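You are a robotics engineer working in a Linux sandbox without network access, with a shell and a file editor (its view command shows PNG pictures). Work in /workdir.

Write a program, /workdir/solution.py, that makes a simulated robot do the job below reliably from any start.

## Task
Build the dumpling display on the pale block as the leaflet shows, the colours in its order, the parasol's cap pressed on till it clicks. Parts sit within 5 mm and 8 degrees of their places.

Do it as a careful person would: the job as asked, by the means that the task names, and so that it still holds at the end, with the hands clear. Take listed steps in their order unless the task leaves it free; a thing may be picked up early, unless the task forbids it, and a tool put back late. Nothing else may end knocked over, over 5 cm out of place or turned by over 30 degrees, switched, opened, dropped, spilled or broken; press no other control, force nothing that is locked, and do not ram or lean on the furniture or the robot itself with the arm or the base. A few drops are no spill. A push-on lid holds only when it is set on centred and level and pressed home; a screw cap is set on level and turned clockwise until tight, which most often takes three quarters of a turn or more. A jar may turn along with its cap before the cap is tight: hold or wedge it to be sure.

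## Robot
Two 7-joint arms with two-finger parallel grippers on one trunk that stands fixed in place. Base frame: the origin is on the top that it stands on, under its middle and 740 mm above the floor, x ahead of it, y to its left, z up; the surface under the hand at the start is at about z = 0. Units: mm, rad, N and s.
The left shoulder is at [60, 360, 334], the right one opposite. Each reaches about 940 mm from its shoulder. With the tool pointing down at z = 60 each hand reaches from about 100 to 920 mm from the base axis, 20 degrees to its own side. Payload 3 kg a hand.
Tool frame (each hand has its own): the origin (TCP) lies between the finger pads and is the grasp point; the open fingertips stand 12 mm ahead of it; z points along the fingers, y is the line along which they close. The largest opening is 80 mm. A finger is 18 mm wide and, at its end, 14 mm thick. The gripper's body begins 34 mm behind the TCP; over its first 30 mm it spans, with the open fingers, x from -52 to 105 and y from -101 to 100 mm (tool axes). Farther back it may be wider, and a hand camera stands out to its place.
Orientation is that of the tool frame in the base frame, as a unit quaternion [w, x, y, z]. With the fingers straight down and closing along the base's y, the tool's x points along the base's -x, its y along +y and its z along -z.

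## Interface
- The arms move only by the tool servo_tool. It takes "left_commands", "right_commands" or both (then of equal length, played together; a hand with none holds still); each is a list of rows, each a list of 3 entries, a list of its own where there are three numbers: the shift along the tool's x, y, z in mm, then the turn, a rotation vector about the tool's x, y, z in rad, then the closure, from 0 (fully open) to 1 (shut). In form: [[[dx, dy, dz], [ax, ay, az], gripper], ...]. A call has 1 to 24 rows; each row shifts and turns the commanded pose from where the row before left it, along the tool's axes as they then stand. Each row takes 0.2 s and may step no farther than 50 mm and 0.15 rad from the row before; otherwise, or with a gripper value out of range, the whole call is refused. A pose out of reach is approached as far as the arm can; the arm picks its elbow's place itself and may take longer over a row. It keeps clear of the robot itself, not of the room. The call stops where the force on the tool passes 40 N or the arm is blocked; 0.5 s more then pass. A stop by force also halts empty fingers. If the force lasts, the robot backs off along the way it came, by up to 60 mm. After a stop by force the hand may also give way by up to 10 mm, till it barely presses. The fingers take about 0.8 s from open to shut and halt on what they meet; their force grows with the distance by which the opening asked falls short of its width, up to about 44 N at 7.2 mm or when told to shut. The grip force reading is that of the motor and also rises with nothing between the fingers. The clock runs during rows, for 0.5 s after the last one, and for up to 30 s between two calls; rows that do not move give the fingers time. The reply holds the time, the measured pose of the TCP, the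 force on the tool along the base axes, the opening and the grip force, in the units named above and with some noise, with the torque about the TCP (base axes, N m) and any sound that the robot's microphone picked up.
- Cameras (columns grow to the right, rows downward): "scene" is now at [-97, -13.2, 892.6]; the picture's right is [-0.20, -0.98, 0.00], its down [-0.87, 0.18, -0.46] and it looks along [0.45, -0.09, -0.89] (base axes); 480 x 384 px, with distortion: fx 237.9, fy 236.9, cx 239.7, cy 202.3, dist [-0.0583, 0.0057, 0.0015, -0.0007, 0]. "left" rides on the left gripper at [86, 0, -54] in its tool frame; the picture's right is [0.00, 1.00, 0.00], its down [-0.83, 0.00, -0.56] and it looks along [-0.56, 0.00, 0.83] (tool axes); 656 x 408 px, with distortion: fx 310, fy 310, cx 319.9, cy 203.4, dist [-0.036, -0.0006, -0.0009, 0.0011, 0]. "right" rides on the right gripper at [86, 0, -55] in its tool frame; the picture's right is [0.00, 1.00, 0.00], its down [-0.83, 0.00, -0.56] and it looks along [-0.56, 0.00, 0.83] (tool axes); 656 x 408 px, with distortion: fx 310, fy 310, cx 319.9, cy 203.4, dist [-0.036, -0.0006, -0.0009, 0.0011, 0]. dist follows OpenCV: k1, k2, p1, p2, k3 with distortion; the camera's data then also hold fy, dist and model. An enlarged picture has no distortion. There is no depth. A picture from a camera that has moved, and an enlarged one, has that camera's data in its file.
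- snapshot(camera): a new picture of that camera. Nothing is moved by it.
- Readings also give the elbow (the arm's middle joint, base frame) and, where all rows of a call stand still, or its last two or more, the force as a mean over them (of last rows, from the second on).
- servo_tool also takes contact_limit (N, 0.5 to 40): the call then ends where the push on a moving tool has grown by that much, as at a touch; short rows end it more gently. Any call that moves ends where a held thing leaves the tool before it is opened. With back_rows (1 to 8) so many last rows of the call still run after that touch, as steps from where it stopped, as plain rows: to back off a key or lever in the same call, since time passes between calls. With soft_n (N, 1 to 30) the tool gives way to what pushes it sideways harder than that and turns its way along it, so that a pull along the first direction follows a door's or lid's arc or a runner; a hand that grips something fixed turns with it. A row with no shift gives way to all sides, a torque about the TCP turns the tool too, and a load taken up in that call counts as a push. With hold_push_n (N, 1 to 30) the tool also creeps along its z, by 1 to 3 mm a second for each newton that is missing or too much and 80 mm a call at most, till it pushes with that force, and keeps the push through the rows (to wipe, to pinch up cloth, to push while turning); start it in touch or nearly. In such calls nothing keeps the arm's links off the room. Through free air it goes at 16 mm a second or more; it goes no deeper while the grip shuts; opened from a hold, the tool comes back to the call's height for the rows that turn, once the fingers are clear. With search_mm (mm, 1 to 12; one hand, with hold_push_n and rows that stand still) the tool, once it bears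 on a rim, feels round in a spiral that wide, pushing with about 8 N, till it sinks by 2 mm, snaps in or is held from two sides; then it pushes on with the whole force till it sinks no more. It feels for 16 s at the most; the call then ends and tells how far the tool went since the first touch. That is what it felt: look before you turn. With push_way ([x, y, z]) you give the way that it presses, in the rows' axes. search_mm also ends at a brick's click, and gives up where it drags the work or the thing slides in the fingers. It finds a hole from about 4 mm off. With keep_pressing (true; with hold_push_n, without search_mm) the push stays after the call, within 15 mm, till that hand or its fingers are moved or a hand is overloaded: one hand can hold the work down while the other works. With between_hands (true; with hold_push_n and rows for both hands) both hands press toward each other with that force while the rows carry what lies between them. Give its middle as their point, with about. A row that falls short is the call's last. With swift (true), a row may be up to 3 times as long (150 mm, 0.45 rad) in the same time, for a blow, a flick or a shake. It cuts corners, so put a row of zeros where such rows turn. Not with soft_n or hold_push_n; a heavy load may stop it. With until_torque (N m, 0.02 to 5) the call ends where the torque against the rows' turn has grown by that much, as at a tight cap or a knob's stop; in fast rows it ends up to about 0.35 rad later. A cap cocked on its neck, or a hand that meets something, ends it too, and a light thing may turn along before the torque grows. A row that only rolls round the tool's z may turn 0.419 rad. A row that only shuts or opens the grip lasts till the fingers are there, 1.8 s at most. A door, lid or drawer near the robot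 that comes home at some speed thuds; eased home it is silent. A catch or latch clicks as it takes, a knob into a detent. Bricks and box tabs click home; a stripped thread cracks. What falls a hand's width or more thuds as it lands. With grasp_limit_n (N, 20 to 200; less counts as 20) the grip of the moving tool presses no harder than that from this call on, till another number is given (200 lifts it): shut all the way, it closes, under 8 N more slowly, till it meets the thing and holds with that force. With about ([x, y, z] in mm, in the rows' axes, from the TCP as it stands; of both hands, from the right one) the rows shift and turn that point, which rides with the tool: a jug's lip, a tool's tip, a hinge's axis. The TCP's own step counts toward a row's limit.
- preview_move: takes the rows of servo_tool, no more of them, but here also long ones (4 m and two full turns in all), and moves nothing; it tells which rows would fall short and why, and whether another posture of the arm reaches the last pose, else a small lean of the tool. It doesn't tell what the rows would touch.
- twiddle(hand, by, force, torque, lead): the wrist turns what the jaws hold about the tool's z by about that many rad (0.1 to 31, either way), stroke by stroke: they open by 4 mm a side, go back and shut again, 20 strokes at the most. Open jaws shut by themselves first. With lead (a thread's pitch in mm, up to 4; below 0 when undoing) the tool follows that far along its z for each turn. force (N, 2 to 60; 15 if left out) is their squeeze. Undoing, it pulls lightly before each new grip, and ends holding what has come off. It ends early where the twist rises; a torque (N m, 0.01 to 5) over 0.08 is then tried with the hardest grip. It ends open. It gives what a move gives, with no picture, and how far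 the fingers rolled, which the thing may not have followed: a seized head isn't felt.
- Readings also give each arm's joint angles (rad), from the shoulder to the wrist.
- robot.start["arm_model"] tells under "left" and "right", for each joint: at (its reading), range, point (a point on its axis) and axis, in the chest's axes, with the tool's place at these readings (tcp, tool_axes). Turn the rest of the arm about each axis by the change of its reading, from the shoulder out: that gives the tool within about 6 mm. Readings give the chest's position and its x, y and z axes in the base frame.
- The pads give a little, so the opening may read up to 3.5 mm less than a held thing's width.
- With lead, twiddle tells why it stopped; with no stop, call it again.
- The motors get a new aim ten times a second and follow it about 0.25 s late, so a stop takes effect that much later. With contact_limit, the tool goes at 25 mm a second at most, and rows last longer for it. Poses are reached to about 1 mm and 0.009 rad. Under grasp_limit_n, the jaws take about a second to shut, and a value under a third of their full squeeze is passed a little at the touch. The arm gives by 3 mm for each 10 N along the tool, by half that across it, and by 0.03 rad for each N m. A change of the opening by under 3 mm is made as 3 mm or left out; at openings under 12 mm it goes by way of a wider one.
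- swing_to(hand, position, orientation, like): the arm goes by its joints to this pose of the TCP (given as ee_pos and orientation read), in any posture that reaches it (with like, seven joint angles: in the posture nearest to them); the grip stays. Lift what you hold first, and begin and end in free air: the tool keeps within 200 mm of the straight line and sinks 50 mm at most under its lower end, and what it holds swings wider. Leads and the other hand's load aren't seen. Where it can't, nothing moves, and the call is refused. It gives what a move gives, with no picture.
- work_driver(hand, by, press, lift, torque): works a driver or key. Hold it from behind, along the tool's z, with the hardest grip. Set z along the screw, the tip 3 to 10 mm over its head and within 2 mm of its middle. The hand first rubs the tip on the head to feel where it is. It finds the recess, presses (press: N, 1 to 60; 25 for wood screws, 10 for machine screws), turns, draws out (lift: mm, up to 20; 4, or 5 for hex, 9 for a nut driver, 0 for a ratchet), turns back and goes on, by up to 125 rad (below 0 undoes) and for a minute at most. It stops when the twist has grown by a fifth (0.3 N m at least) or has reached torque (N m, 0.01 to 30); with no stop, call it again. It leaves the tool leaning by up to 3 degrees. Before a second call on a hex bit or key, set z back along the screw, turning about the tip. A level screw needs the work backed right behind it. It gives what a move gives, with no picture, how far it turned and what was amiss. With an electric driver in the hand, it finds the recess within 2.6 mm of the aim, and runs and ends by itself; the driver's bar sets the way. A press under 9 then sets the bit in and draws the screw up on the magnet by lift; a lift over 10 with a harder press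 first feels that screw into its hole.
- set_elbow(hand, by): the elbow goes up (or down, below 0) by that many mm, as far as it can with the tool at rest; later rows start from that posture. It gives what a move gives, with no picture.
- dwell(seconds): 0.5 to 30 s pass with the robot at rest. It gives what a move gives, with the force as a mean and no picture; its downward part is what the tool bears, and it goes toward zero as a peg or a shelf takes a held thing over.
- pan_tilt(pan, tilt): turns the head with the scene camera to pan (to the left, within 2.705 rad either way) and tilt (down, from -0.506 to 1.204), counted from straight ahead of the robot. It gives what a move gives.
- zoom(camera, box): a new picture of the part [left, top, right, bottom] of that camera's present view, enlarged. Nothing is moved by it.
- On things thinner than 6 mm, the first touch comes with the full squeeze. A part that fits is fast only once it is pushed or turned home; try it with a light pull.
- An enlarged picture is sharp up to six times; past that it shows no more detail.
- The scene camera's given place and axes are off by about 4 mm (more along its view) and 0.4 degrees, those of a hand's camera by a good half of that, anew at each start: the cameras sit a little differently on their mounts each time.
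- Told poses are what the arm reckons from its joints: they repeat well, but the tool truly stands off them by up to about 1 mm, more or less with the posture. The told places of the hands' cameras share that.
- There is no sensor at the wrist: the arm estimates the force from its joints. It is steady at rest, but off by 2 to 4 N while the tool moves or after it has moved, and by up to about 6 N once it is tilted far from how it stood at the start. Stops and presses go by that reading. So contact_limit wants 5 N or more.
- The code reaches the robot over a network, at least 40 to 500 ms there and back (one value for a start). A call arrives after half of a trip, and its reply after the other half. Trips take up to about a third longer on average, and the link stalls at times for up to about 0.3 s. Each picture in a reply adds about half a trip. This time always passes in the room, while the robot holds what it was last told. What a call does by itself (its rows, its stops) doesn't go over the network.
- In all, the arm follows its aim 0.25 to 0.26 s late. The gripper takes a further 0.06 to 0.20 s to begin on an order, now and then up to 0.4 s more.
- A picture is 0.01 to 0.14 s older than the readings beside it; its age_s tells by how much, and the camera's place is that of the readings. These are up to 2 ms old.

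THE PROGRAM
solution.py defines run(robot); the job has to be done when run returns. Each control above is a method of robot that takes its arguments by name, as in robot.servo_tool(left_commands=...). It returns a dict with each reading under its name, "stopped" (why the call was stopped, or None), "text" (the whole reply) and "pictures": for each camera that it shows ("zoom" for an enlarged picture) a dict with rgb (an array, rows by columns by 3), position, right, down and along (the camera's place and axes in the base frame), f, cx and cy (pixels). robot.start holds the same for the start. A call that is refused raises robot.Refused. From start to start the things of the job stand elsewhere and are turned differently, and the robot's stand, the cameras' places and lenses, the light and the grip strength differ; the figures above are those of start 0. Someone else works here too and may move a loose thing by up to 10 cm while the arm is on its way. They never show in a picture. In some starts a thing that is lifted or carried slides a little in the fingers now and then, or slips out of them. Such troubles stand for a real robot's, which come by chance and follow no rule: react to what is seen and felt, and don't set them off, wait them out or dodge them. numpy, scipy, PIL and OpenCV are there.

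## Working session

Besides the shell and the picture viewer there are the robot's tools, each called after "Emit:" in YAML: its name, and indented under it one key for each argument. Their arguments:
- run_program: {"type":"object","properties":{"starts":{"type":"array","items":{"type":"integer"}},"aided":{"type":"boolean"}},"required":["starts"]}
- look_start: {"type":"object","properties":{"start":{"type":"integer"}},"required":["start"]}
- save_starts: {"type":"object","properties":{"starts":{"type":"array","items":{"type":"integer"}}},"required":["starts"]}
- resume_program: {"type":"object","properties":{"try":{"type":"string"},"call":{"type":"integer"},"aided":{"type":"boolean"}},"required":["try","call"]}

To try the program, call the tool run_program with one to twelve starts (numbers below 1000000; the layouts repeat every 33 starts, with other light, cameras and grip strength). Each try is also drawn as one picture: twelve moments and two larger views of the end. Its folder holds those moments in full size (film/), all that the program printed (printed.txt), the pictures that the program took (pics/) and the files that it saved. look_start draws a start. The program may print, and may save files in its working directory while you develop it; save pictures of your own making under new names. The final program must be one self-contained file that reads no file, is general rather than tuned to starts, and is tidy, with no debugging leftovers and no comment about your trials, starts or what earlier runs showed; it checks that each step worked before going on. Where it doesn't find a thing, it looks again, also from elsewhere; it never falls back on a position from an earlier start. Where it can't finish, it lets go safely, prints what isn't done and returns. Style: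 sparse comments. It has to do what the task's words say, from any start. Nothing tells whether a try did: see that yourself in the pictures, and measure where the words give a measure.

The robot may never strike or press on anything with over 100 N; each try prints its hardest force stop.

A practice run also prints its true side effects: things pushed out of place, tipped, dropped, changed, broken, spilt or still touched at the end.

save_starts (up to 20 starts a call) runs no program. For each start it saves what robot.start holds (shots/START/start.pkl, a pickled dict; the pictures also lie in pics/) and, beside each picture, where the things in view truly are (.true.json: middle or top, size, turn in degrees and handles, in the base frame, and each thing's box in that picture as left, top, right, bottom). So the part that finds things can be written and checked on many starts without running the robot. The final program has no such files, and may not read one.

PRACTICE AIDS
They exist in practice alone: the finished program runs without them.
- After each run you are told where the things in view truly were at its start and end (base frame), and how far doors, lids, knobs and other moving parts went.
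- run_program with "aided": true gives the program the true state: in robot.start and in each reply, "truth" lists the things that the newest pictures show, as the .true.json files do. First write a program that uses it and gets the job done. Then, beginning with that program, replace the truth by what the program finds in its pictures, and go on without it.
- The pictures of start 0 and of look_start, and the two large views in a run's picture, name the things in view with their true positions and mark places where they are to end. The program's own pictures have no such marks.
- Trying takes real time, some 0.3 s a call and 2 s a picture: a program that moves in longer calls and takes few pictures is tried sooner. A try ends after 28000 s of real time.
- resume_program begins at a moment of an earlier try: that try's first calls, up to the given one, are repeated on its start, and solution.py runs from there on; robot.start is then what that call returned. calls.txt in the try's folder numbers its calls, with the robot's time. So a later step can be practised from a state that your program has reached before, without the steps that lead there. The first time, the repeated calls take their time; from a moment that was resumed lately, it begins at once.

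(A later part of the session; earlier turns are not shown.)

```bash
cd /workdir; sed -n 1,330p dev/src/g_job.py
```

```text
# ---------------------------------------------------------------- the job

TOLERANCE = 5
HOVER = 55
LET_GO = 108
PIVOT = 11
SURE, CLEAR = .42, .62
EASY = 11
LOOKOUTS = [(400, 340, 600, -24), (380, 190, 520, -28), (360, 400, 480, -10)]


def room(back, side, floor=0):
    """The table, the walls ahead and to the right, and the robot's mast and feet."""
    return [box(HERE, 4000, 4000, -100, floor), box(shift(back + 192), 400, 4000, 0, 2000),
            box(shift(0, -side - 192), 4000, 400, 0, 2000), box(shift(-30), 200, 130, 0, 1000),
            *[drum(shift(60, y), radius, 0, top) for y in (360, -360) for radius, top in ((77, 70), (66, 140))]]


def deck_around(T):
    return spot(T) * [1, 1, 0] + rectangle(125, 125, DECK)


class Thing:
    """Its seat is its pose on its base, or on the table if it has none; without a seat it is held or lost."""

    def __init__(self, name, shape):
        self.name, self.shape = name, shape
        self.base = self.seat = None

    @property
    def pose(self):
        return self.base.pose @ self.seat if self.base else self.seat

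    @pose.setter
    def pose(self, T):
        self.seat = inv(self.base.pose) @ T if self.base else T

    def hulls(self):
        return [apply(self.pose, corners) for corners in ([PAGE] if self.shape is LEAFLET else self.shape.corners)]


class Part(Thing):
    """A thing that belongs in the display, at its home: a base and a seat on it."""

    def __init__(self, kind, home, slot=None):
        super().__init__(kind.name, kind.shape)
        self.kind, self.turns, self.home, self.slot = kind, kind.turns, home, slot
        self.base, self.seat = slot or (None, None)
        self.offered = self.done = False
        self.failed = []

    @property
    def place(self):
        """Its pose in a perfect display."""
        base, seat = self.home
        return (base.place if isinstance(base, Part) else base.pose) @ seat

    def socketed(self, T):
        """Its pose in the block, where it can only lean a little, with its top where the pose T has it."""
        pivot = self.place @ shift(z=PIVOT)
        top = apply(inv(pivot) @ T, Z * self.shape.length)
        if norm(top[:2]) > 9:
            raise Trouble(f"the {self.name} does not stand in its socket")
        return pivot @ pose(rotvec=np.cross(Z, unit(top))) @ shift(z=-PIVOT)


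class Job:
    def __init__(self, robot):
        self.robot = robot
        self.arms = [Arm(robot, side) for side in ("left", "right")]
        self.lenses = {arm: View(robot.start["pictures"][arm.side]) for arm in self.arms}
        self.room = room(580, 535, floor=268)  # the least there is, until the walls are seen
        self.walls = self.first_views = None
        self.clicked = False
        self.legs = {}
        self.fixtures = [Thing(name, shape) for name, shape in FIXTURES.items()]
        self.block, self.leaflet, self.tray, self.rack = self.fixtures
        sticks = [Part(STICKS, (self.block, seat), (self.rack, slot)) for seat, slot in zip(STICK_SLOTS, RACK_STICKS)]
        dumplings = [Part(DUMPLINGS[colour], (stick, shift(z=SHOULDER + DUMPLING.length * row)))
                     for row, colours in enumerate(ROWS) for stick, colour in zip(sticks, colours)]
        sign = Part(SIGNS, (self.block, SIGN_SLOT), (self.rack, RACK_SIGN))
        self.pole = Part(POLES, (self.block, POLE_HOLE), (self.rack, RACK_POLE))
        self.canopy = Part(CANOPIES, (self.pole, shift(z=COLLAR - HUB_FOOT)))
        self.cap = Part(CAPS, (self.pole, shift(z=CAP_SEAT)))
        self.parts = [*sticks, *dumplings, sign, self.pole, self.canopy, self.cap]

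    # ---- what stands where

    def things(self):
        return [thing for thing in self.fixtures + self.parts
                if thing.seat is not None and (thing.base is None or thing.base.seat is not None)]

    def riders(self, base):
        return [part for part in self.parts if part.base is base]

    def solids(self, but=()):
        return self.room + [(thing.pose @ T, half) for thing in self.things() if thing not in but
                            for T, half in thing.shape.solids]

    def other(self, arm):
        return self.arms[1 - self.arms.index(arm)]

    def ground(self, step):
        """Places where a loose part may rest: on the table, or on the tray, the block or the rack."""
        places = table_grid(step).reshape(-1, 3)
        for thing, height in (self.tray, TRAY_FLOOR), (self.block, DECK), (self.rack, DECK):
            places[covers(thing.shape, thing.pose, places), 2] = height
        return places[(places[:, 0] < self.walls[0]) & (places[:, 1] > -self.walls[1])
                      & ~covers(LEAFLET, self.leaflet.pose, places, 10)]

    # ---- looking

    def look(self, arm, points=None, margin=0):
        """A picture from a hand camera, enlarged so as to just hold the points."""
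        if points is None:
            return View(self.robot.snapshot(camera=arm.side)["pictures"][arm.side], arm)
        lens = self.lenses[arm]
        lens.told = arm.pose @ CAMERA
        lens.place(arm.mount)
        pixels = np.clip(lens.project(points), 0, lens.size)
        half = lens.size * np.clip(((np.ptp(pixels, axis=0) + 36 + 2 * margin) / lens.size).max(), 1 / 6, 1) / 2
        middle = np.clip((pixels.min(0) + pixels.max(0)) / 2, half, lens.size - half)
        frame = np.r_[middle - half, middle + half].round().astype(int).tolist()
        return View(self.robot.zoom(camera=arm.side, box=frame)["pictures"]["zoom"], arm)

    def screens(self, view, things):
        """Hulls of the parts that may stand between the camera and these things."""
        def distance(thing):
            return norm(np.vstack(thing.hulls()) - view.eye, axis=1).min()

        arm, reach = view.arm, min(map(distance, things))
        held = [apply(view.tool @ arm.in_hand, hull) for hull in arm.held.shape.corners] if arm.held else []
        return held + [hull for part in self.things() if part in self.parts and part not in things
                       and (things[0] in self.fixtures or distance(part) < reach) and part is not things[0].base
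                       for hull in part.hulls()]

    def fit(self, view, thing, about=None, slack=1):
        """Where a view shows a thing that should be near its pose, and how surely: just SURE if it is out of sight."""
        T, figure, things, floor = thing.pose, thing.shape, [thing], -np.inf
        if thing in self.fixtures:
            frame, spread = pose(about), (3, 3, .2, 0, 0, .012)
        elif thing.base in self.fixtures:
            things += self.riders(thing)
            figure = group(*[(member.shape, inv(T) @ member.pose) for member in things])
            frame, spread, floor = T @ shift(z=PIVOT), (1.2, 1.2, .3, .02, .02, .02), DECK
        elif thing.base:
            frame, spread = T, (2, 2, 1.5, .02, .02, 0)
        else:
            turn = 0 if T[2, 2] > .95 and figure is not SIGN else min(.15, 4 / figure.length)
            tilt = turn / 2 if figure is DUMPLING else 0
            frame, spread = pose(apply(T, Z * figure.length / 2)), (4, 4, .3, tilt, tilt, turn)
        spread = np.multiply(spread, (slack, slack, 1, 1, 1, 1))
        behind = self.screens(view, things)
        top_shows = thing.base is not self.block or in_sight(view, figure, T, behind, T[2, 3] + thing.shape.length - 30, 8)
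        if not (top_shows and in_sight(view, figure, T, behind, floor)):
            return T, SURE
        return locate({view: behind}, figure, T, spread, frame, floor)

    def refit(self, view, thing, about):
        """Measures a thing anew, after what it stands on."""
        if thing.base:
            with contextlib.suppress(Trouble):
                self.refit(view, thing.base, about)
        T, support = self.fit(view, thing, about)
        if support < SURE:
            raise Trouble(f"the {thing.name} is not where it was")
        thing.pose = thing.socketed(T) if thing.base is self.block else T

    def turn_about(self, view, part):
        """Takes a part to lie end for end if that fits the view better, and tells whether it does."""
        before, support = part.pose, self.fit(view, part)[1]
        part.pose = before @ part.shape.reversal
        if self.fit(view, part)[1] > max(support, SURE) + .04:
            return True
        part.pose = before
        return False

    def refit_held(self, arm):
        """Measures how the part lies in the fingers. If it seems to have slid, a look from higher up has to agree."""
        shape, sights = arm.held.shape, {}
        frame = pose(rotvec=Y * np.arctan2(*arm.in_hand[[0, 2], 2]))
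        wide = 5, .8, 7, .15 if shape is DUMPLING else .008, .14, .4 if shape is STICK else .02
        for rise in 0, 25:
            if rise:
                arm.slide(shift(z=rise) @ arm.pose)
            view = self.look(arm, apply(arm.pose @ arm.in_hand, np.vstack(shape.corners)), margin=12).from_tool()
            if not in_sight(view, shape, arm.in_hand):
                return
            sights[view] = ()
            snug, slid = (locate(sights, shape, arm.in_hand, spread, frame)
                          for spread in ((1.2, .7, 1, .006, .012, .015), wide))
            T, support = slid if slid[1] > snug[1] + .03 else snug
            if support < SURE:
                tipped = [locate(sights, shape, spin(Y, turn) @ arm.in_hand, wide, frame) for turn in (-32, -18, 18, 32)]
                T, support = max([(T, support), *[(T, share - .1) for T, share in tipped]], key=lambda fit: fit[1])
            if near(T, arm.in_hand, 2.5, 2.5):
                break
        if support > SURE:
            arm.in_hand = T

    def overview(self, lookout):
        for arm in self.arms:
            arm.open(0)
            self.park(arm, lookout)
        views = [View(self.robot.snapshot(camera="scene")["pictures"]["scene"]), *map(self.look, self.arms)]
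        for view in views[1:]:
            if view.arm.table_tint is None:
                view.arm.table_tint = table_tint(view)
        return views

    def find_fixtures(self, views):
        for k, thing in enumerate(self.fixtures):
            riders = [(part.shape, part.seat) for part in self.riders(thing) if thing is self.rack]
            others = [(other.shape, other.pose) for other in self.fixtures[:k] if other.seat is not None]
            T = find_fixture(views, thing.name, group((thing.shape, HERE), *riders), others)
            if T is not None and not (thing is self.block and thing.seat is not None and near(T, thing.pose, 8, 2)):
                thing.pose = T
        if any(thing.seat is None for thing in self.fixtures):
            return False
        if not self.walls:
            behind, foot = self.leaflet.hulls(), self.leaflet.pose[0, 3]
            back = find_wall(views[1:], X, foot + np.arange(80, 260, 4), np.arange(-520, 520, 10), behind)
            side = find_wall(views[1:], -Y, np.arange(480, 800, 4), np.arange(150, 600, 10), behind)
            self.walls, self.room = (back, side), room(back, side)
        return True

    def find_seated(self, part):
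        """Looks for a part in its slot of the rack and, if it has been brought there, at its home."""
        best, place = CLEAR if part.slot else SURE + .05, (None, None)
        for part.base, part.seat in filter(None, (part.slot, part.offered and part.home)):
            if part.base.seat is not None:
                views = [self.look(arm, np.vstack(part.hulls())) for arm in self.arms]
                fits = [(*self.fit(view, part, slack=1 if part.slot else 2), view) for view in views]
                (_, doubt, _), (T, support, view) = sorted(fits, key=lambda fit: fit[1])
                end_on = part.kind in (STICKS, POLES) and angle(view.eye - spot(T), Z) < 8  # so it is like an empty slot
                if support > best and doubt > .33 and not end_on and (part.kind is STICKS or has_tint(view, part.kind, T)):
                    best, place = support, (part.base, part.seat)
        part.base, part.seat = place

    def inspect(self, overviews, part, poses):
        """Takes a close look at a spot; gives how well the best pose fits, or 0 if the tint is wrong, and that pose."""
        view = self.look(overviews[0].arm, np.vstack([apply(T, np.vstack(part.shape.corners)) for T, _ in poses]))
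        fits = []
        for part.seat, odd in poses:
            T, support = self.fit(view, part, slack=.6)
            fits.append((support - .16 * odd, support, T))
            if part.shape is DUMPLING and not odd and (support > .77 or not part.failed):
                break
        part.seat = None
        _, support, T = max(fits, key=lambda fit: fit[0])
        return support * has_tint(view, part.kind, T), T

    def inspect_long(self, overviews, part, poses):
        """The same from both hands, for a long part, which may lie either way round or lean on something."""
        shape, middle = part.shape, Z * part.shape.length / 2
        part.seat = poses[0][0]
        region = [apply(part.seat, middle) * [1, 1, 0] + ring(shape.length / 2 + 15, z) for z in (0, 60)]
        views = [self.look(overview.arm, np.vstack(region)) for overview in overviews]
        for view, overview in zip(views, overviews):  # from afar the two cameras agree only by way of the block
            block = spot(self.block.pose)
            view.eye = view.eye + block - spot(self.fit(overview, self.block, block, slack=2)[0])
        sights = {view: self.screens(view, [part]) for view in views}
        part.seat, fits = None, []
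        guesses = [T for up in range(3) for T in [T for T, _ in poses if abs(T[2, up]) > .9][:3]]
        for T, end in itertools.product(guesses, (HERE, shape.reversal)):
            centre = apply(T, middle)
            ray = unit(views[0].eye - centre)
            across = unit(np.cross(ray, T[:3, 2]))
            along_ray = pose(centre, Rotation.from_matrix(np.c_[np.cross(across, ray), across, ray]).as_rotvec())
            level = pose(centre, Z * np.arctan2(T[1, 2], T[0, 2]))
            for frame, spread, doubt in ((level, (11, 5, 1.5, 0, 0, .1), 0),
                                         (along_ray, (11, 3, 16, .3 if shape is SIGN else .04, .25, .07), .07)):
                fitted, support = locate(sights, shape, T @ end, spread, frame)
                lowest = apply(fitted, np.vstack(shape.corners))[:, 2].min()
                afloat = lowest - DECK * (lowest > DECK / 2)
                fits.append((support - doubt - max(0, abs(afloat) - 5) / 25, shift(z=-afloat) @ fitted))
        support, T = max(fits, key=lambda fit: fit[0])
        return support * any(has_tint(view, part.kind, T) for view in views), T

    def find_loose(self, views, parts):
        """Scans the table for parts of one kind, and takes a close look at each likely spot."""
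        kind, ground = parts[0].kind, self.ground(2.5)
        behind = [hull for thing in self.things() if thing.base or thing is self.leaflet for hull in thing.hulls()]
        spots = []
        for view, other in views, views[::-1]:
            places = changed(view, self.first_views[view.arm], ground) if parts[0].slot else ground
            spots += [(merit, poses, (view, other)) for merit, poses in scan(view, kind, places, behind)]
        middle, found = Z * kind.shape.length / 2, []
        taken = [apply(part.pose, Z * part.shape.length / 2) for part in self.things() if part in self.parts]
        for _, poses, overviews in sorted(spots, key=lambda likely: -likely[0])[:len(parts) + 6]:
            if sum(support > CLEAR for support, _ in found) == len(parts):
                break
            if all(norm(place - apply(poses[0][0], middle)) > 18 for place in taken):
                support, T = (self.inspect_long if parts[0].slot else self.inspect)(overviews, parts[0], poses)
                if support > SURE + .02:
                    found.append((support, T))
                    if support > CLEAR or len(parts) > 1:
                        taken.append(apply(T, middle))
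        for part, (_, T) in zip(parts, sorted(found, key=lambda fit: -fit[0])):
            part.seat = T
            if kind is SIGNS:  # it is alike on both faces
                part.turns = turns(180)

    def survey(self, needed):
        """Finds the fixtures and all loose parts anew, from other lookouts too while a needed part is missing."""
        for part in self.parts:
            if part.base is None:
                part.seat = None
        repeats = max(len(part.failed[1:]) for part in needed)
        for lookout in np.roll(LOOKOUTS, -repeats, 0):
            views = self.overview(lookout)
            self.first_views = self.first_views or dict(zip(self.arms, views[1:]))
            self.find_fixtures(views)
            for part in needed:
                if part.seat is None:
                    self.find_seated(part)
            missing = [part for part in self.parts if part.seat is None]
            for kind in dict.fromkeys(part.kind for part in missing):
                self.find_loose(views[1:], [part for part in missing if part.kind is kind])
            if all(part.seat is not None for part in needed):
                break

    def get_bearings(self):
        for arm in self.arms:
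            arm.slide(shift(z=400 - arm.pose[2, 3]) @ arm.pose)
        if not any(self.find_fixtures(self.overview(lookout)) for lookout in LOOKOUTS):
            raise Trouble("block, leaflet, tray and rack are not all in sight")
        views = []
        for arm, side in zip(self.arms, (-1, 1)):
            self.park(self.other(arm))
```

```bash
cd /workdir; sed -n 331,800p dev/src/g_job.py
```

```text
            arm.open(80)
            for sector in 110, 25, -60:
                goals = np.array([[pose(apply(self.block.pose, (x, 0, DECK))) @ spin(Y, tilt)
                                   @ tool_pose(Z * 125, side * (sector + turn))]
                                  for x in (-60, 0, 60) for turn in (0, -18, 18) for tilt in (0, 12, 24)])
                with contextlib.suppress(Trouble):
                    self.go(arm, goals, 80)
                    views.append(self.look(arm))
        self.block.pose = calibrate(views, self.block.pose)
        self.survey([part for part in self.parts if not part.slot])

    # ---- moving

    def go(self, arm, routes, opening, mates=()):
        """Takes the hand to the outer end of the best of these routes, and tells which that is."""
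        solids, other = self.solids(), self.other(arm)
        rough = tightness(routes, opening, solids, self.solids(mates))
        cost, postures = rate(arm, routes, rough, solids, other.outline(other.q))
        for best in np.argsort(cost)[:min(5, np.isfinite(cost).sum())]:
            way = find_way(arm, postures[best], arm.hand(), solids, other.outline(other.q))
            if way and all(map(arm.swing, way[:-1])) and arm.swing(way[-1], routes[best, -1]):
                return best
        raise Awkward(f"no room for the {arm.side} hand")

    def park(self, arm, lookout=LOOKOUTS[0]):
        x, y, z, lean = lookout
        goal = tool_pose((x, y * np.sign(arm.shoulder[1]), z), 0, lean)
        if not near(arm.pose, goal, 6, 3):
            self.go(arm, goal[None, None], arm.width)
        if arm.parked is None:
            arm.parked = arm.outline(arm.q)

    def taking(self, part, T, grasp):
        """Routes to a part at the pose T, one for each of its turns."""
        goals = T @ part.turns @ grasp.tool
        return np.stack([grasp.withdrawn(goals, distance) for distance in (0, HOVER / 2, HOVER)], 1)

    def entry(self, part, base, seat):
        """Where the part is let go, and how far above that it is clear of its base."""
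        T = base.pose @ seat if base else seat
        if part.shape is DUMPLING and base:
            T = base.pose @ shift(z=max(seat[2, 3] + 1, LET_GO))
        return T, base.shape.length - (inv(base.pose) @ T)[2, 3] if base else 0

    def giving(self, part, base, seat, tool):
        """Routes to a seat, one for each turn of the part."""
        T, depth = self.entry(part, base, seat)
        goals = T @ part.turns @ tool
        routes = pose(np.outer([0, .5, 1], Z * (depth + 26))) @ goals[:, None]
        if part is self.canopy and base:  # it hovers aside, or it would hide the pole
            across = goals[:, :3, 0]
            aside = pose(unit(across * [1, 1, 0]) * -np.interp(across[:, 2:], (-.7, -.5, 0, .7), (15, 33, 56, 79)))
            routes = np.concatenate([routes, aside[:, None] @ routes[:, -1:]], 1)
        return routes

    def leg(self, part, grasp, routes, solids):
        """How crowded the hand is along these routes at best, and a function for the further cost with an arm."""
        key = grasp, routes.tobytes(), np.round([T for T, _ in solids], 1).tobytes()
        if key not in self.legs:
            rough = tightness(routes, grasp.opening, solids, self.solids([part]))
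            self.legs[key] = rough.min(), functools.cache(
                lambda arm: rate(arm, routes, rough - rough.min(), solids, self.other(arm).parked)[0].min())
        return self.legs[key]

    def choose(self, part, T, base=None, seat=None):
        """The cost, arm and grasp of the best way to bring a part from the pose T to a seat, or just to lift it."""
        best = np.inf, None, None
        solids = self.solids([part])
        own = [(T @ piece, half) for piece, half in part.shape.solids]
        arms = sorted(self.arms, key=lambda arm: norm(spot(T) - arm.shoulder))
        options = [(grasp.bias + 3 * k + sum(1.5 + 5 * (g is grasp) for a, g in part.failed if a is arm), arm, grasp)
                   for k, arm in enumerate(arms) for grasp in part.kind.grasps if not (base and grasp.askew)]
        for cost, arm, grasp in sorted(options, key=lambda option: option[0]):
            if cost > best[0] - 2:
                break
            legs = [self.leg(part, grasp, self.taking(part, T, grasp), solids + own)]
            if seat is not None and cost + legs[0][0] < best[0]:
                legs.append(self.leg(part, grasp, self.giving(part, base, seat, grasp.tool), solids))
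            cost += sum(crowded for crowded, _ in legs)
            for _, strain in legs:
                cost += strain(arm) if cost < best[0] - 1 else np.inf
            if cost < best[0]:
                best = cost, arm, grasp
        return best

    # ---- handling parts

    def check_hold(self, arm):
        if arm.width < arm.grasp.width / 2:
            part, arm.held = arm.held, None
            raise Trouble(f"the {part.name} slipped out")

    def approach(self, arm, part, grasp):
        """Hovers over a part and measures; gives its pose, turned as it is to be gripped."""
        arm.open(grasp.opening)
        for _ in range(3):
            planned = part.pose
            turn = part.turns[self.go(arm, self.taking(part, planned, grasp), grasp.opening, [part])]
            around = deck_around(planned) if part.base else apply(planned, Z * 10) + ring(22, 0)
            view = self.look(arm, np.vstack([*part.hulls(), around]))
            if part is self.cap and not part.base and self.turn_about(view, part):
                raise Awkward("the cap points the other way")
            self.refit(view, part, spot(planned))
            if part.shape is DUMPLING and strangeness(view, part.kind, part.pose) > .9:
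                raise Trouble(f"this is no {part.name}")
            if near(planned @ turn @ grasp.tool, part.pose @ turn @ grasp.tool, 7, 8):
                break
        return part.pose @ turn

    def grip(self, arm, part, grasp):
        T = self.approach(arm, part, grasp)
        goal = shift(z=-grasp.sink) @ T @ grasp.tool
        touched = arm.slide(*[grasp.withdrawn(goal, left) for left in (HOVER - 12, 4, 2, 0)], step=7, contact_limit=9)
        short = norm(spot(arm.pose) - spot(goal)) > 3.5
        if not short:
            arm.open(0)
        if not -3 < arm.width - grasp.width < 1.5:
            arm.open(grasp.opening)
            arm.slide(grasp.withdrawn(goal, HOVER))
            part.offered = False
            raise (Awkward if short and not touched else Trouble)(f"the fingers did not get the {part.name}")
        centred = shift(y=-spot(inv(arm.pose) @ T @ grasp.tool)[1])
        arm.held, arm.grasp, arm.in_hand = part, grasp, centred @ inv(arm.pose) @ T
        part.base = part.seat = None
        arm.heard_click = False
        return T

    def draw_out(self, arm, T):
        """Stands the part upright, so that it can't wedge in its slot, and sees that the rack stays behind."""
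        part, gripped, load = arm.held, arm.pose, arm.load
        pivot = pose(apply(T, Z * PIVOT))
        upright = pivot @ pose(rotvec=np.cross(T[:3, 2], Z)) @ inv(pivot) @ T @ inv(arm.in_hand)
        arm.slide(*[shift(z=rise) @ upright for rise in (0, 0, 3, 8, 16, 28)])
        view, raised = self.look(arm, deck_around(T), margin=40), arm.pose @ inv(gripped)
        stayed = self.fit(view, self.rack, spot(T))[1]
        hanging = locate({view: self.screens(view, [self.rack])}, RACK, raised @ self.rack.pose,
                         (2, 2, 2, .07, .07, .07), raised @ pivot)[1]
        if hanging > max(stayed + .1, SURE) or stayed < SURE and arm.load > load + 3.5:
            arm.slide(gripped, step=4, contact_limit=15)
            self.release(arm, *part.slot, HOVER)
            raise Awkward(f"the {part.name} was wedged in the rack")
        arm.slide(shift(z=HOVER) @ upright)

    def lift(self, arm):
        """Lifts a loose part, slantwise if something stands close beside it."""
        rises = np.array([6, 14, 28, HOVER])
        drifts = np.vstack([np.zeros(3), ring(.4, 0, 8)])[:, None] * rises[:, None]
        paths = pose(drifts.reshape(-1, 3)).reshape(9, 4, 4, 4) @ [arm.grasp.withdrawn(arm.pose, rise) for rise in rises]
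        room = np.minimum(clearance(carry(paths, arm.hand()), self.solids()), 9).sum(1)
        arm.slide(*paths[room.argmax() if room.max() > room[0] + 6 else 0])

    def take(self, arm, part, grasp):
        in_rack = part.base is self.rack
        T = self.grip(arm, part, grasp)
        if in_rack:
            self.draw_out(arm, T)
        else:
            self.lift(arm)
        self.check_hold(arm)

    def aim(self, arm, base, seat):
        """Hovers over a seat and measures; gives the tool's pose for letting go and the way up from there."""
        part = arm.held
        for _ in range(3):
            routes = self.giving(part, base, seat, inv(arm.in_hand))
            self.check_hold(arm)
            best = self.go(arm, routes, arm.grasp.opening)
            self.check_hold(arm)
            T, depth = self.entry(part, base, seat)
            self.refit_held(arm)
            if base:
                arm.read(self.robot.dwell(seconds=.5))  # the arm creeps a little after a move
                view = self.look(arm, np.vstack([deck_around(T), *(base.hulls() if base in self.parts else ())]))
                self.refit(view, base, spot(T))
            T, depth = self.entry(part, base, seat)
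            goal = T @ part.turns[best] @ inv(arm.in_hand)
            if near(goal, routes[best, 0], 8, 5):
                break
        return goal, T[:3, 2] if base else Z, depth

    def give(self, arm, base, seat):
        part = arm.held
        for attempt in range(7):
            goal, up, depth = self.aim(arm, base, seat)
            turn = 2.4 * attempt
            goal = shift(*np.array([np.cos(turn), np.sin(turn)]) * .3 * max(0, attempt - 1)) @ goal
            arm.settle(pose(up * (depth + 6)) @ goal, spot(arm.in_hand), .8 if part.shape is DUMPLING else .3)
            self.check_hold(arm)
            part.offered |= base is part.home[0]
            seated = not (part.shape is DUMPLING and base)
            arm.slide(pose(up * -3 * seated) @ goal, step=3 if seated else 5, contact_limit=8)
            self.check_hold(arm)
            short = (spot(arm.pose) - spot(goal)) @ up
            if not base or short < max(depth / 3, 4):
                break
            arm.slide(pose(up * (max(depth, short) + 26)) @ goal)
            if short > depth + 10:
                raise Trouble(f"something is in the way of the {part.name}")
        else:
            raise Trouble(f"the {part.name} does not go in")
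        self.release(arm, base, seat, max(depth + 26, HOVER))

    def press_cap(self, arm):
        for force in 20, 32:
            if not arm.heard_click:
                arm.slide(pose(self.pole.pose[:3, 2] * -16) @ arm.pose, step=1.5, contact_limit=force)
        self.clicked = arm.heard_click

    def tops_off(self, part, base):
        return base in self.parts and part is [rider for rider in self.parts if rider.home[0] is base][-1]

    def straighten(self, arm, base, trim):
        """Sticks and pole can lean in the block; the last part on them serves to stand them up.

        A loaded stick doesn't balance, so it is rocked over to rest just past upright on a wall of its slot.
        """
        home = spot(arm.held.place)
        across = base.place[:3, 1] * np.sign((spot(arm.pose @ arm.in_hand) - home) @ base.place[:3, 1])
        upright = base.place @ inv(base.pose) @ arm.pose
        for offset in (3.5, -2.1) if base.kind is STICKS else (0,):
            miss = (home + across * offset + trim - spot(upright @ arm.in_hand)) * [1, 1, 0]
            arm.slide(pose(miss) @ upright, step=2, contact_limit=8)
        base.base, base.seat = base.home

    def release(self, arm, base, seat, rise, trim=0):
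        part = arm.held
        if part is self.cap and base and not self.clicked:
            self.press_cap(arm)
        if self.tops_off(part, base):
            self.straighten(arm, base, trim)
        arm.let_go()
        part.base, part.seat = base, seat
        arm.slide(pose((base.pose[:3, 2] if base else Z) * rise) @ arm.pose)

    def confirm(self, arm, part):
        """Checks that a part sits where it was put; gives its level offset from its place in the display."""
        around = deck_around(part.pose) if part.base else spot(part.pose) + ring(20, 0)
        view = self.look(arm, np.vstack([*part.hulls(), around]))
        if part.base:
            with contextlib.suppress(Trouble):
                self.refit(view, part.base, spot(part.pose))
        T, support = self.fit(view, part)
        astray = norm(spot(T) - spot(part.pose)) > 5 or angle(T[:3, 2], part.pose[:3, 2]) > 6
        if support < SURE or part.base and astray:
            raise Trouble(f"the {part.name} is not seen in its place")
        if part.base in (self.block, None):
            part.pose = part.socketed(T) if part.base else T
        middle = Z * part.shape.length / 2
        return (apply(T, middle) - apply(part.place, middle)) * [1, 1, 0]

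    def finish(self, arm, part, grasp):
        """Confirms a part, and takes hold of it again while its stack leans or the cap has not clicked."""
        base, seat, trim = part.base, part.seat, np.zeros(3)
        for allowed in 2.9, 3.1, 3.3, 3.5, 3.8, TOLERANCE:
            viewer = arm
            if part is self.cap and base:  # from the side, the pole's lean doesn't show well
                self.park(arm)
                viewer = min(self.arms, key=lambda arm: norm(spot(arm.pose) - spot(part.pose)))
            offset = self.confirm(viewer, part) * self.tops_off(part, base)
            loose = part is self.cap and base and not self.clicked
            if norm(offset) < allowed and not loose:
                return
            if allowed < TOLERANCE:
                trim -= offset / 5
                self.grip(arm, part, grasp)
                self.release(arm, base, seat, HOVER, trim)
        raise Trouble("the cap did not click" if loose else f"the {base.name} does not stay upright")

    def move(self, part, base, seat):
        _, arm, grasp = self.choose(part, part.pose, base, seat)
        self.legs.clear()
        origin = part.base, part.seat
        try:
            if not arm:
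                raise Trouble(f"there is no way to bring the {part.name} to its place")
            self.park(self.other(arm))
            if base and part.base is base:
                self.approach(arm, part, grasp)
            else:
                self.take(arm, part, grasp)
                self.give(arm, base, seat)
            self.finish(arm, part, grasp)
        except Trouble as trouble:
            part.failed.append((arm, grasp))
            if arm and arm.held:
                self.put_back(arm, *origin)
            if not isinstance(trouble, Awkward):
                part.base = part.seat = None
            raise

    def put_back(self, arm, base, seat):
        with contextlib.suppress(Trouble):
            self.give(arm, base, seat)
        for _ in range(3):
            with contextlib.suppress(Trouble):
                self.set_down(arm)
        if arm.held:
            raise Hopeless(f"the {arm.held.name} can't be put down")

    def free_places(self, count):
        """Places on the bare table, the roomiest first."""
        places = self.ground(40)
        places = places[(places[:, 0] > 180) & (np.abs(places[:, 1]) < 480) & (places[:, 2] == 0)]
        space = sum(clearance(np.c_[places + Z * 20, np.full(len(places), radius)][:, None], self.solids()[1:])
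                    for radius in (30, 60, 90))
        merits = space - norm(places - [350, 0, 0], axis=1) / 20
        return places[peaks(merits - merits.min(), places, 90, count)]

    def set_down(self, arm):
        if not arm.held:
            return
        level = pose(-apply(arm.pose, spot(arm.in_hand))) @ arm.pose
        lowest = min(apply(level @ arm.in_hand, np.vstack(arm.held.shape.corners))[:, 2].min(),
                     carry(level, hand_spheres(arm.width))[:, 2].min() - 10)
        goals = (pose(self.free_places(8) - Z * lowest)[:, None] @ turns(30) @ level).reshape(-1, 4, 4)
        best = self.go(arm, pose(np.outer([0, 1], Z * 26)) @ goals[:, None], arm.grasp.opening)
        self.give(arm, None, goals[best] @ arm.in_hand)

    @contextlib.contextmanager
    def supposing(self, parts):
        """For planning: as if these parts were at home."""
        before = [(part.base, part.seat) for part in parts]
        for part in parts:
            part.base, part.seat = part.home
        yield
        for part, place in zip(parts, before):
            part.base, part.seat = place

    def onward(self, part, T):
        """The cost of bringing a loose part home from the pose T, and the seat to head for: home, or else its slot."""
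        seats = [part.home, part.slot] if part.slot else [part.home]
        return min(((self.choose(part, T, *seat)[0] + 3 * k, seat) for k, seat in enumerate(seats)), key=lambda way: way[0])

    def restage(self, part):
        """Lays a part elsewhere if that is easier than bringing it home from where it lies, when its turn comes."""
        earlier = [other for other in self.parts[:self.parts.index(part)] if not other.done]
        easy = 2 * EASY if part.slot else EASY
        with self.supposing(earlier):
            direct = self.onward(part, part.pose)[0]
            if direct < easy + 3:
                return
            later = self.choose(part, part.pose)[0]
        now = self.choose(part, part.pose)[0]
        if now >= direct - 5 or earlier and now >= later - 3:
            return
        rests = part.kind.rests
        for place in self.free_places(5):
            stages = [pose(place) @ rest for rest in rests[::1 + len(rests) // 13]]
            with self.supposing(earlier):
                costs = [self.onward(part, stage)[0] for stage in stages]
            handy = [stages[i] for i in np.argsort(costs)[:6] if costs[i] < easy]
            efforts = [self.choose(part, part.pose, None, stage)[0] for stage in handy]
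            if handy and min(efforts) < min(now + easy + 2, direct - 3):
                return self.move(part, None, handy[np.argmin(efforts)])
        if np.isinf(direct) and not earlier:
            self.shunt(part)

    def shunt(self, part):
        """Carries a part, as it lies, to a roomier place, from where there may be more ways."""
        corners = np.vstack(part.hulls())
        foot = np.r_[corners[:, :2].mean(0), corners[:, 2].min()]
        for place, turn in itertools.product(self.free_places(8), turns(90)):
            stage = pose(place) @ turn @ pose(-foot) @ part.pose
            if norm(place - foot) > 60 and np.isfinite(self.choose(part, part.pose, None, stage)[0]):
                self.move(part, None, stage)
                raise Awkward(f"the {part.name} was hard to get at")

    def look_ahead(self):
        """Moves canopy and cap while there is still room to get at them."""
        for part in self.canopy, self.cap:
            if part.base is None and part.seat is not None:
                try:
                    self.restage(part)
                except Trouble as trouble:
                    print(f"{part.name}: {trouble}")

    def swap_for_easier(self, part):
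        """Of loose parts that are alike, one that is hard to get at waits till its neighbours are gone."""
        twins = [twin for twin in self.parts if twin.kind is part.kind and twin.base is None and twin.seat is not None]
        if len(twins) > 1 and self.choose(part, part.pose, *part.home)[0] > EASY:
            twin = min(twins, key=lambda twin: self.choose(twin, twin.pose, *part.home)[0])
            part.seat, part.failed, twin.seat, twin.failed = twin.seat, twin.failed, part.seat, part.failed

    def install(self, part):
        for _ in range(8):
            try:
                if part.seat is None:
                    self.survey([part])
                if part.seat is None:
                    raise Hopeless(f"the {part.name} is not to be found")
                if part.base is None:
                    self.swap_for_easier(part)
                    self.restage(part)
                    if part.slot and self.onward(part, part.pose)[1] is part.slot:
                        self.move(part, *part.slot)
                self.move(part, *part.home)
                part.done = True
                return
            except Trouble as trouble:
                print(f"{part.name}: {trouble}")
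        raise Hopeless(f"the {part.name} could not be put in its place")

    def leave(self):
        for arm in self.arms:
            with contextlib.suppress(Trouble):
                self.set_down(arm)
                self.park(arm)


def run(robot):
    job = Job(robot)
    try:
        job.get_bearings()
        for _, parts in itertools.groupby(job.parts, lambda part: part.shape):
            job.look_ahead()
            for part in parts:
                job.install(part)
    except (Trouble, Hopeless, robot.Refused) as trouble:
        print(f"Stopped: {trouble}. Not done:", ", ".join(part.name for part in job.parts if not part.done))
    job.leave()
```

```bash
cd /workdir; cat dev/src/f_find.py; cat dev/src/c_arm.py
```

```text
# ---------------------------------------------------------------- finding things

TABLE = (70, 720), (-700, 620)


def table_grid(step, area=TABLE):
    return np.stack(np.meshgrid(*[np.arange(*span, step) for span in area], [0], indexing="ij"), -1)[:, :, 0]


def covers(shape, T, places, margin=0):
    return (np.abs(apply(inv(T), places)) < shape.corners[0].max(0) + margin)[:, :2].all(1)


def peaks(merits, places, apart, count):
    """Indices of the places with the best merits, no two of them near each other."""
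    merits, best = merits.copy(), []
    while len(best) < count and len(merits) and merits.max() > 0:
        best.append(merits.argmax())
        merits[norm(places - places[best[-1]], axis=1) < apart] = 0
    return best


def border_of(face):
    return face[:, None] + (np.roll(face, -1, 0) - face)[:, None] * np.linspace(.1, .9, 6)[:, None]


def contrasts(views, mix, face, places, yaws, gap):
    """For each place and yaw, how much a flat face stands out from its surroundings in a mix of the colours."""
    sides = np.roll(face, -1, 0) - face
    inward = unit(np.cross(np.cross(sides[0], sides[1]), sides))[:, None]
    probes = border_of(face) + np.multiply.outer([gap, -gap], inward)
    merits = np.zeros((len(places), len(yaws)))
    for view in views:
        layers = np.dstack([cv2.GaussianBlur(view.logs @ np.float32(mix), (0, 0), gap / 8), view.open_parts()])
        for merit, yaw in zip(merits.T, yaws):
            inner, outer = view.sample(layers, view.project(places[:, None, None] + apply(spin(Z, yaw), probes)[:, None]))
            contrast = (np.tanh(2.5 * (inner - outer)[..., 0]) * (inner * outer)[..., 1]).mean(2)
            merit += contrast.mean(1) + .5 * contrast.min(1)
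    return merits


FIXTURE_LOOKS = {
    "block": ((0, 1, 0), rectangle(360, 96, DECK), np.arange(-102, -77, 6)),
    "leaflet": ((-1, 0, 1.6), PAGE, np.arange(-18, 19, 6)),
    "tray": ((-1.5, 0, 1.2), rectangle(198, 262, 10), np.arange(-130, -49, 8)),
    "rack": ((-2, 0, 1), rectangle(186, 118, DECK * .6), np.arange(-138, -41, 8))}


def find_fixture(views, name, figure, others):
    """Where a fixture stands in wide views, clear of the others (shape, pose); None if it does not show."""
    mix, face, yaws = FIXTURE_LOOKS[name]
    places = table_grid(14).reshape(-1, 3)
    for shape, T in others:
        places = places[~covers(shape, T, places, 40)]
    merits = contrasts(views, mix, face, places, yaws, 12)
    fits = []
    for i in peaks(merits.max(1) - max(.4, .6 * merits.max()), places, 60, 4):
        nearby = places[i] + table_grid(3, [(-15, 16)] * 2).reshape(-1, 3)
        fine_yaws = yaws[merits[i].argmax()] + np.arange(-6, 7, 1.5)
        fine = contrasts(views, mix, face, nearby, fine_yaws, 6)
        j, k = np.unravel_index(fine.argmax(), fine.shape)
        guess = pose(nearby[j]) @ spin(Z, fine_yaws[k])
        for view in views[1:]:
            shown = view.sample(view.open_parts(), view.project(apply(guess, border_of(face)))).mean()
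            T, support = locate({view: ()}, figure, guess, (12, 12, 0, 0, 0, .06), floor=FIXTURES[name].length - 3)
            fits.append(((support - .3) * fine.max() * shown, T))
    score, T = max(fits, key=lambda fit: fit[0], default=(0, None))
    return T if score > .04 else None


def find_wall(views, way, distances, spans, behind):
    """How far off a wall stands in this direction, from the dark line at its foot."""
    strip = np.multiply.outer(distances, way)[:, None] + np.multiply.outer(spans, np.abs(np.cross(way, Z)))
    dips = []
    for view in views:
        shade, free = np.moveaxis(view.sample(np.dstack([view.logs[..., 1], view.open_parts(behind)]),
                                              view.project(strip)), 2, 0)
        dips.append((np.minimum(shade[:-8], shade[8:]) - shade[4:-4]) * free[:-8] * free[8:])
    depth = np.clip(dips, -.1, .3).sum((0, 2))
    return distances[4 + depth.argmax()]


def tints(logs):
    return logs @ np.float32([[1, 0, 0], [-1, -1, 1], [0, 1, 0]])


def table_tint(view):
    return np.median(view.sample(tints(view.logs), view.project(table_grid(10, ((150, 520), (-480, 480))))), (0, 1))


TINT_SPREAD = np.float32([.17, .25, .4])
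HUES = {  # a dumpling's tint from close by, in light or shade, and how much it varies
    "green": ((-.46, -.56, .15), (.08, .14, .6)), "brown": ((.31, .03, -.5), (.08, .08, .6)),
    "white": ((-.17, .19, .2), (.08, .1, .6)), "yellow": ((-.05, -.9, .35), (.1, .3, .6)),
    "pink": ((.25, .37, -.15), (.12, .09, .6))}


def tint_gap(view, logs, tint):
    return norm((tints(logs) - view.arm.table_tint - np.float32(tint)) / TINT_SPREAD, axis=-1)


def core(shape, points):
    return points * [.55, .55, .8] + Z * shape.length * .1


def colour_of(view, shape, T):
    line = Outline(view, shape, T, view.open_parts())
    points = core(shape, line.points[line.outer]) if line.outer.any() else [Z * shape.length / 2]
    return np.median(view.sample(view.logs, view.project(apply(T, points))), 0)


def strangeness(view, kind, T):
    """By how much a dumpling at this pose is more like one of another colour than like its own kind."""
    tint = tints(colour_of(view, DUMPLING, T)) - view.arm.table_tint
    gaps = {DUMPLINGS[colour]: norm((tint - usual) / spread) for colour, (usual, spread) in HUES.items()}
    return gaps[kind] - min(gaps.values())


def has_tint(view, kind, T):
    return (tint_gap(view, colour_of(view, kind.shape, T), kind.tint) < 3.4
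            and not (kind.shape is DUMPLING and strangeness(view, kind, T)))


def changed(view, before, places):
    """Those of the places that look different than they did in an earlier view."""
    now = view.sample(view.image, view.project(places))
    low, high = (before.sample(spread(before.image, np.ones((3, 3))), before.project(places))
                 for spread in (cv2.erode, cv2.dilate))
    now *= np.median((low + high + 2) / (2 * now + 2), 0)
    return places[np.maximum(now - high, low - now).max(1) > 6]


def scan(view, kind, places, behind):
    """Likely spots of a loose part in a view from above: for each its merit, and poses with the likeliest first."""
    leeway = 2.5 if kind in (STICKS, POLES) else 1  # so thin a part takes on the tint around it
    like = np.exp(-.5 * (tint_gap(view, view.logs, kind.tint) / leeway) ** 2) * view.open_parts(behind, 0)
    rests = [*kind.rests, *kind.odd_rests]
    middle = apply(rests[0], Z * kind.shape.length / 2)
    places = places[view.sample(cv2.dilate(like, np.ones((9, 9))), view.project(places + middle)) > .25]
    merits = np.zeros((len(places), len(rests)), np.float32)
    for k, rest in enumerate(rests):
        line = Outline(view, kind.shape, pose(view.eye * [1, 1, 0]) @ rest, np.ones_like(like))
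        some = np.flatnonzero(line.outer)[::max(1, line.outer.sum() // 20)]
        rim, inside = apply(rest, line.points[some]), apply(rest, core(kind.shape, line.points[some]))
        for batch in np.array_split(np.arange(len(places)), len(places) // 4000 + 1):
            edged = view.edginess(view.project(places[batch, None] + rim), line.normals[some], 0).mean(1) ** 2
            batch, edged = batch[edged > .015], edged[edged > .015]
            merits[batch, k] = edged * view.sample(like, view.project(places[batch, None] + inside)).mean(1)
    spots = []
    for i in peaks(merits.max(1) - .015, places, max(22, kind.shape.length / 3), 8):
        around = norm(places - places[i], axis=1) < 10
        local = merits[around] * np.where(np.arange(len(rests)) < len(kind.rests), 2, 1)
        likely = [k for k in np.argsort(-local.max(0)) if local[:, k].max() > local.max() / 6]
        spots.append((merits[i].max(), [(pose(places[around][local[:, k].argmax()]) @ rests[k], k >= len(kind.rests))
                                        for k in likely]))
    return spots
# ---------------------------------------------------------------- arms

HAND = np.vstack([
    balls((-21, -101, -52), (21, 101, -34), 9), balls((-24, -103, -100), (24, 103, -50), 24),
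    balls((-52, -18, -88), (-32, 18, -45), 10), balls((-53, -18, -53), (-45, 18, -45), 4),
    balls((-28, -103, -152), (28, 103, -96), 28),
    [[88, 0, -56, 21], [64, 0, -70, 11], [48, 0, -77, 11], [32, 0, -85, 11]],
    [[0, 0, -122, 46], [0, 0, -160, 46]]])
PALM = np.array([[0, y, -40, 51] for y in range(-50, 51, 25)])  # what the robot keeps away from its own foot
FINGER = np.array([[-2.5, 7, 5, 7], [2.5, 7, 5, 7], [-2.5, 8, -4, 7.5], [2.5, 8, -4, 7.5],
                   [0, 13, -15, 9.5], [0, 17, -27, 10.5], [-7, 7, 10, 2.8], [7, 7, 10, 2.8]])


def hand_spheres(opening):
    finger = FINGER + [0, opening / 2, 0, 0]
    return np.vstack([HAND, finger, finger * [1, -1, 1, 1]])


class Arm:
    """One arm: its model, its readings and its moves."""

    def __init__(self, robot, side):
        self.robot, self.side = robot, side
        model = robot.start["arm_model"][side]
        chest = pose(robot.start["chest position"])
        chest[:3, :3] = np.transpose(robot.start["chest axes"])
        self.home = np.array(model["at"])
        self.low, self.high = np.transpose(model["range"])
        self.low[5] = 0  # bent back, the hand comes too near the forearm
        self.points = apply(chest, model["point"])
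        self.axes = unit(np.array(model["axis"]) @ chest[:3, :3].T)
        self.skews = np.cross(np.eye(3), self.axes[:, None])
        self.tool = chest @ pose(model["tcp"], Rotation.from_matrix(np.transpose(model["tool_axes"])).as_rotvec())
        self.shoulder = self.points[1]
        self.bodies = self.link_spheres()
        self.foot = np.array([[*(self.shoulder + X * 28 - Z * down), 56] for down in (160, 200, 240)])
        self.mount = np.zeros(6)
        self.closure = 0.0
        self.held = self.grasp = self.in_hand = self.parked = self.table_tint = None
        self.heard_click = False
        self.read(robot.start)

    def link_spheres(self):
        p, a = self.points, self.axes
        forearm = a[4] * ((p[4] - p[3]) @ a[4])
        across = [-1, 0, 1]
        spheres = {
            0: [[*(p[1] - Z * down), 60] for down in (60, 110, 160)] + [[*(p[1] + a[1] * 68 * s), 60] for s in across],
            2: [[*(p[1] + (p[2] - p[1]) * s), 62] for s in (.3, .5, .7, .85)]
            + [[*(p[3] + a[3] * 55 * s), 60] for s in across],
            4: [[*(p[4] - forearm * s), 60] for s in (.85, .7, .55, .4)]
            + [[*(p[4] - forearm * s + a[5] * 70 * t), 56] for s in (0, .2) for t in across],
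            5: [[*(p[6] + unit(p[6] - spot(self.tool)) * up), 48] for up in (75, 105, 140)]}
        return {link: np.array(rows) for link, rows in spheres.items()}

    def links(self, q):
        turn = (q - self.home)[..., None, None]
        R = np.eye(3) + np.sin(turn) * self.skews + (1 - np.cos(turn)) * (self.skews @ self.skews)
        T = np.zeros(q.shape + (4, 4))
        T[..., :3, :3] = R
        T[..., :3, 3] = self.points - (R @ self.points[..., None])[..., 0]
        T[..., 3, 3] = 1
        for j in range(1, 7):
            T[..., j, :, :] = T[..., j - 1, :, :] @ T[..., j, :, :]
        return T

    def tcp(self, q):
        return self.links(q)[..., 6, :, :] @ self.tool

    def spheres(self, q, links=(0, 2, 4, 5)):
        T = self.links(q)
        return np.concatenate([carry(T[..., j, :, :], self.bodies[j]) for j in links], -2)

    def solve(self, goals, q, steps):
        """Least joint motion from the postures q to the goals; also tells which got there."""
        for _ in range(steps):
            T = self.links(q)
            tool = T[:, 6] @ self.tool
            axes = (T[..., :3, :3] @ self.axes[..., None])[..., 0]
            points = (T[..., :3, :3] @ self.points[..., None])[..., 0] + spot(T)
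            J = np.concatenate([np.cross(axes, spot(tool)[:, None] - points) / 300, axes], -1)
            error = np.hstack([(spot(goals) - spot(tool)) / 300, rotvec_of(goals @ inv(tool))])
            step = (J @ np.linalg.solve(J.transpose(0, 2, 1) @ J + 1e-3 * np.eye(6), error[..., None]))[..., 0]
            q = np.clip(q + step / np.maximum(1, 2 * np.abs(step).max(1, keepdims=True)), self.low, self.high)
        return q, norm(error, axis=1) < 3e-3

    def slack(self, q):
        return np.minimum(q - self.low, self.high - q).min(-1)

    def seeds(self, goals):
        """Postures to solve from: elbow up or swung to a side, wrist turned various ways."""
        wrist = spot(goals) - 200 * goals[:, :3, 2] - self.shoulder
        bearing = np.arctan2(wrist[:, 1], wrist[:, 0]) * np.sign(self.axes[0, 2])
        styles = [[0, 0, 0, 2.2, 0, 1, roll] for roll in (-2.4, -.8, .8)]
        styles += [[s * .6, .3, -s * .6, 2.2, s * t, 1.2, roll] for s in (-1, 1) for t in (-1, 1) for roll in (-2, .4)]
        return np.array(styles) + bearing[:, None, None] * np.eye(7)[0]

    def read(self, reply):
        w, x, y, z = reply[self.side + "_orientation"]
        self.pose = pose(reply[self.side + "_ee_pos"], Rotation.from_quat([x, y, z, w]).as_rotvec())
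        self.q = np.array(reply[self.side + "_joint angles"])
        self.width = reply[self.side + "_gripper_width"]
        self.load = -reply[self.side + "_contact_force"][2]
        self.heard_click |= any(sound in str(reply.get("heard")) for sound in ("snap", "click"))
        return reply

    def servo(self, rows, **options):
        rows = [[list(map(float, step)), list(map(float, turn)), closure] for step, turn, closure in rows]
        return self.read(self.robot.servo_tool(**{self.side + "_commands": rows}, **options))

    def slide(self, *goals, step=45, **options):
        """Goes straight through the goals; tells whether it was stopped on the way."""
        path = [self.pose]
        for goal in goals:
            way = inv(path[-1]) @ goal
            count = int(max(norm(spot(way)) / step, norm(rotvec_of(way)) / .13)) + 1
            path += list(blend(path[-1], goal, np.arange(1, count + 1) / count))
        steps = inv(path[:-1]) @ np.array(path[1:])
        rows = list(zip(spot(steps), rotvec_of(steps), itertools.repeat(self.closure)))
        return any(self.servo(rows[i:i + 24], **options)["stopped"] for i in range(0, len(rows), 24))

    def settle(self, goal, point, within):
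        """Brings a point of the tool frame over where the goal has it, always from one side, as the joints stick."""
        aim = goal
        for _ in range(4):
            aside = unit(np.cross(Z, spot(goal) - self.shoulder)) * 3 + Z * 6
            self.slide(pose(aside) @ aim, aim, step=20)
            miss = (apply(goal, point) - apply(self.pose, point)) * [1, 1, 0]
            if norm(miss) < within:
                break
            aim = pose(miss) @ self.pose

    def open(self, *widths):
        closures = np.clip(1 - np.array(widths) / 80, 0, 1).tolist()
        if closures != [self.closure]:
            self.closure = closures[-1]
            self.servo([(np.zeros(3), np.zeros(3), closure) for closure in closures])

    def let_go(self):
        """Opens by a little at first, so that what is left standing can't be flicked over."""
        self.open(*[self.grasp.width + 3.8] * 3, self.grasp.opening)
        self.held = None

    def hand(self, opening=None):
        """Spheres, in the tool frame, for the hand and what it holds."""
        load = carry(self.in_hand, self.held.shape.spheres) if self.held else np.zeros((0, 4))
        return np.vstack([hand_spheres(self.width if opening is None else opening), load])

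    def outline(self, q):
        return np.vstack([self.spheres(q), self.foot[1:] + [-24, 0, -15, 20], carry(self.tcp(q), hand_spheres(60))])

    def swing_call(self, q, goal):
        x, y, z, w = Rotation.from_matrix(goal[:3, :3]).as_quat().tolist()
        return self.read(self.robot.swing_to(hand=self.side, position=spot(goal).tolist(),
                                             orientation=[w, x, y, z], like=q.tolist()))

    def swing(self, q, goal=None):
        """Goes by the joints to the posture q, in two halves if need be; tells whether the robot allowed it."""
        goal, origin = self.tcp(q) if goal is None else goal, (self.q, self.pose)
        try:
            stopped = self.swing_call(q, goal)["stopped"]
        except self.robot.Refused:
            return np.abs(q - self.q).max() > 1.2 and self.swing((self.q + q) / 2) and self.swing(q, goal)
        if stopped:
            with contextlib.suppress(self.robot.Refused):
                self.swing_call(*origin)
            raise Trouble(f"the {self.side} arm was stopped on its way")
        return True
```

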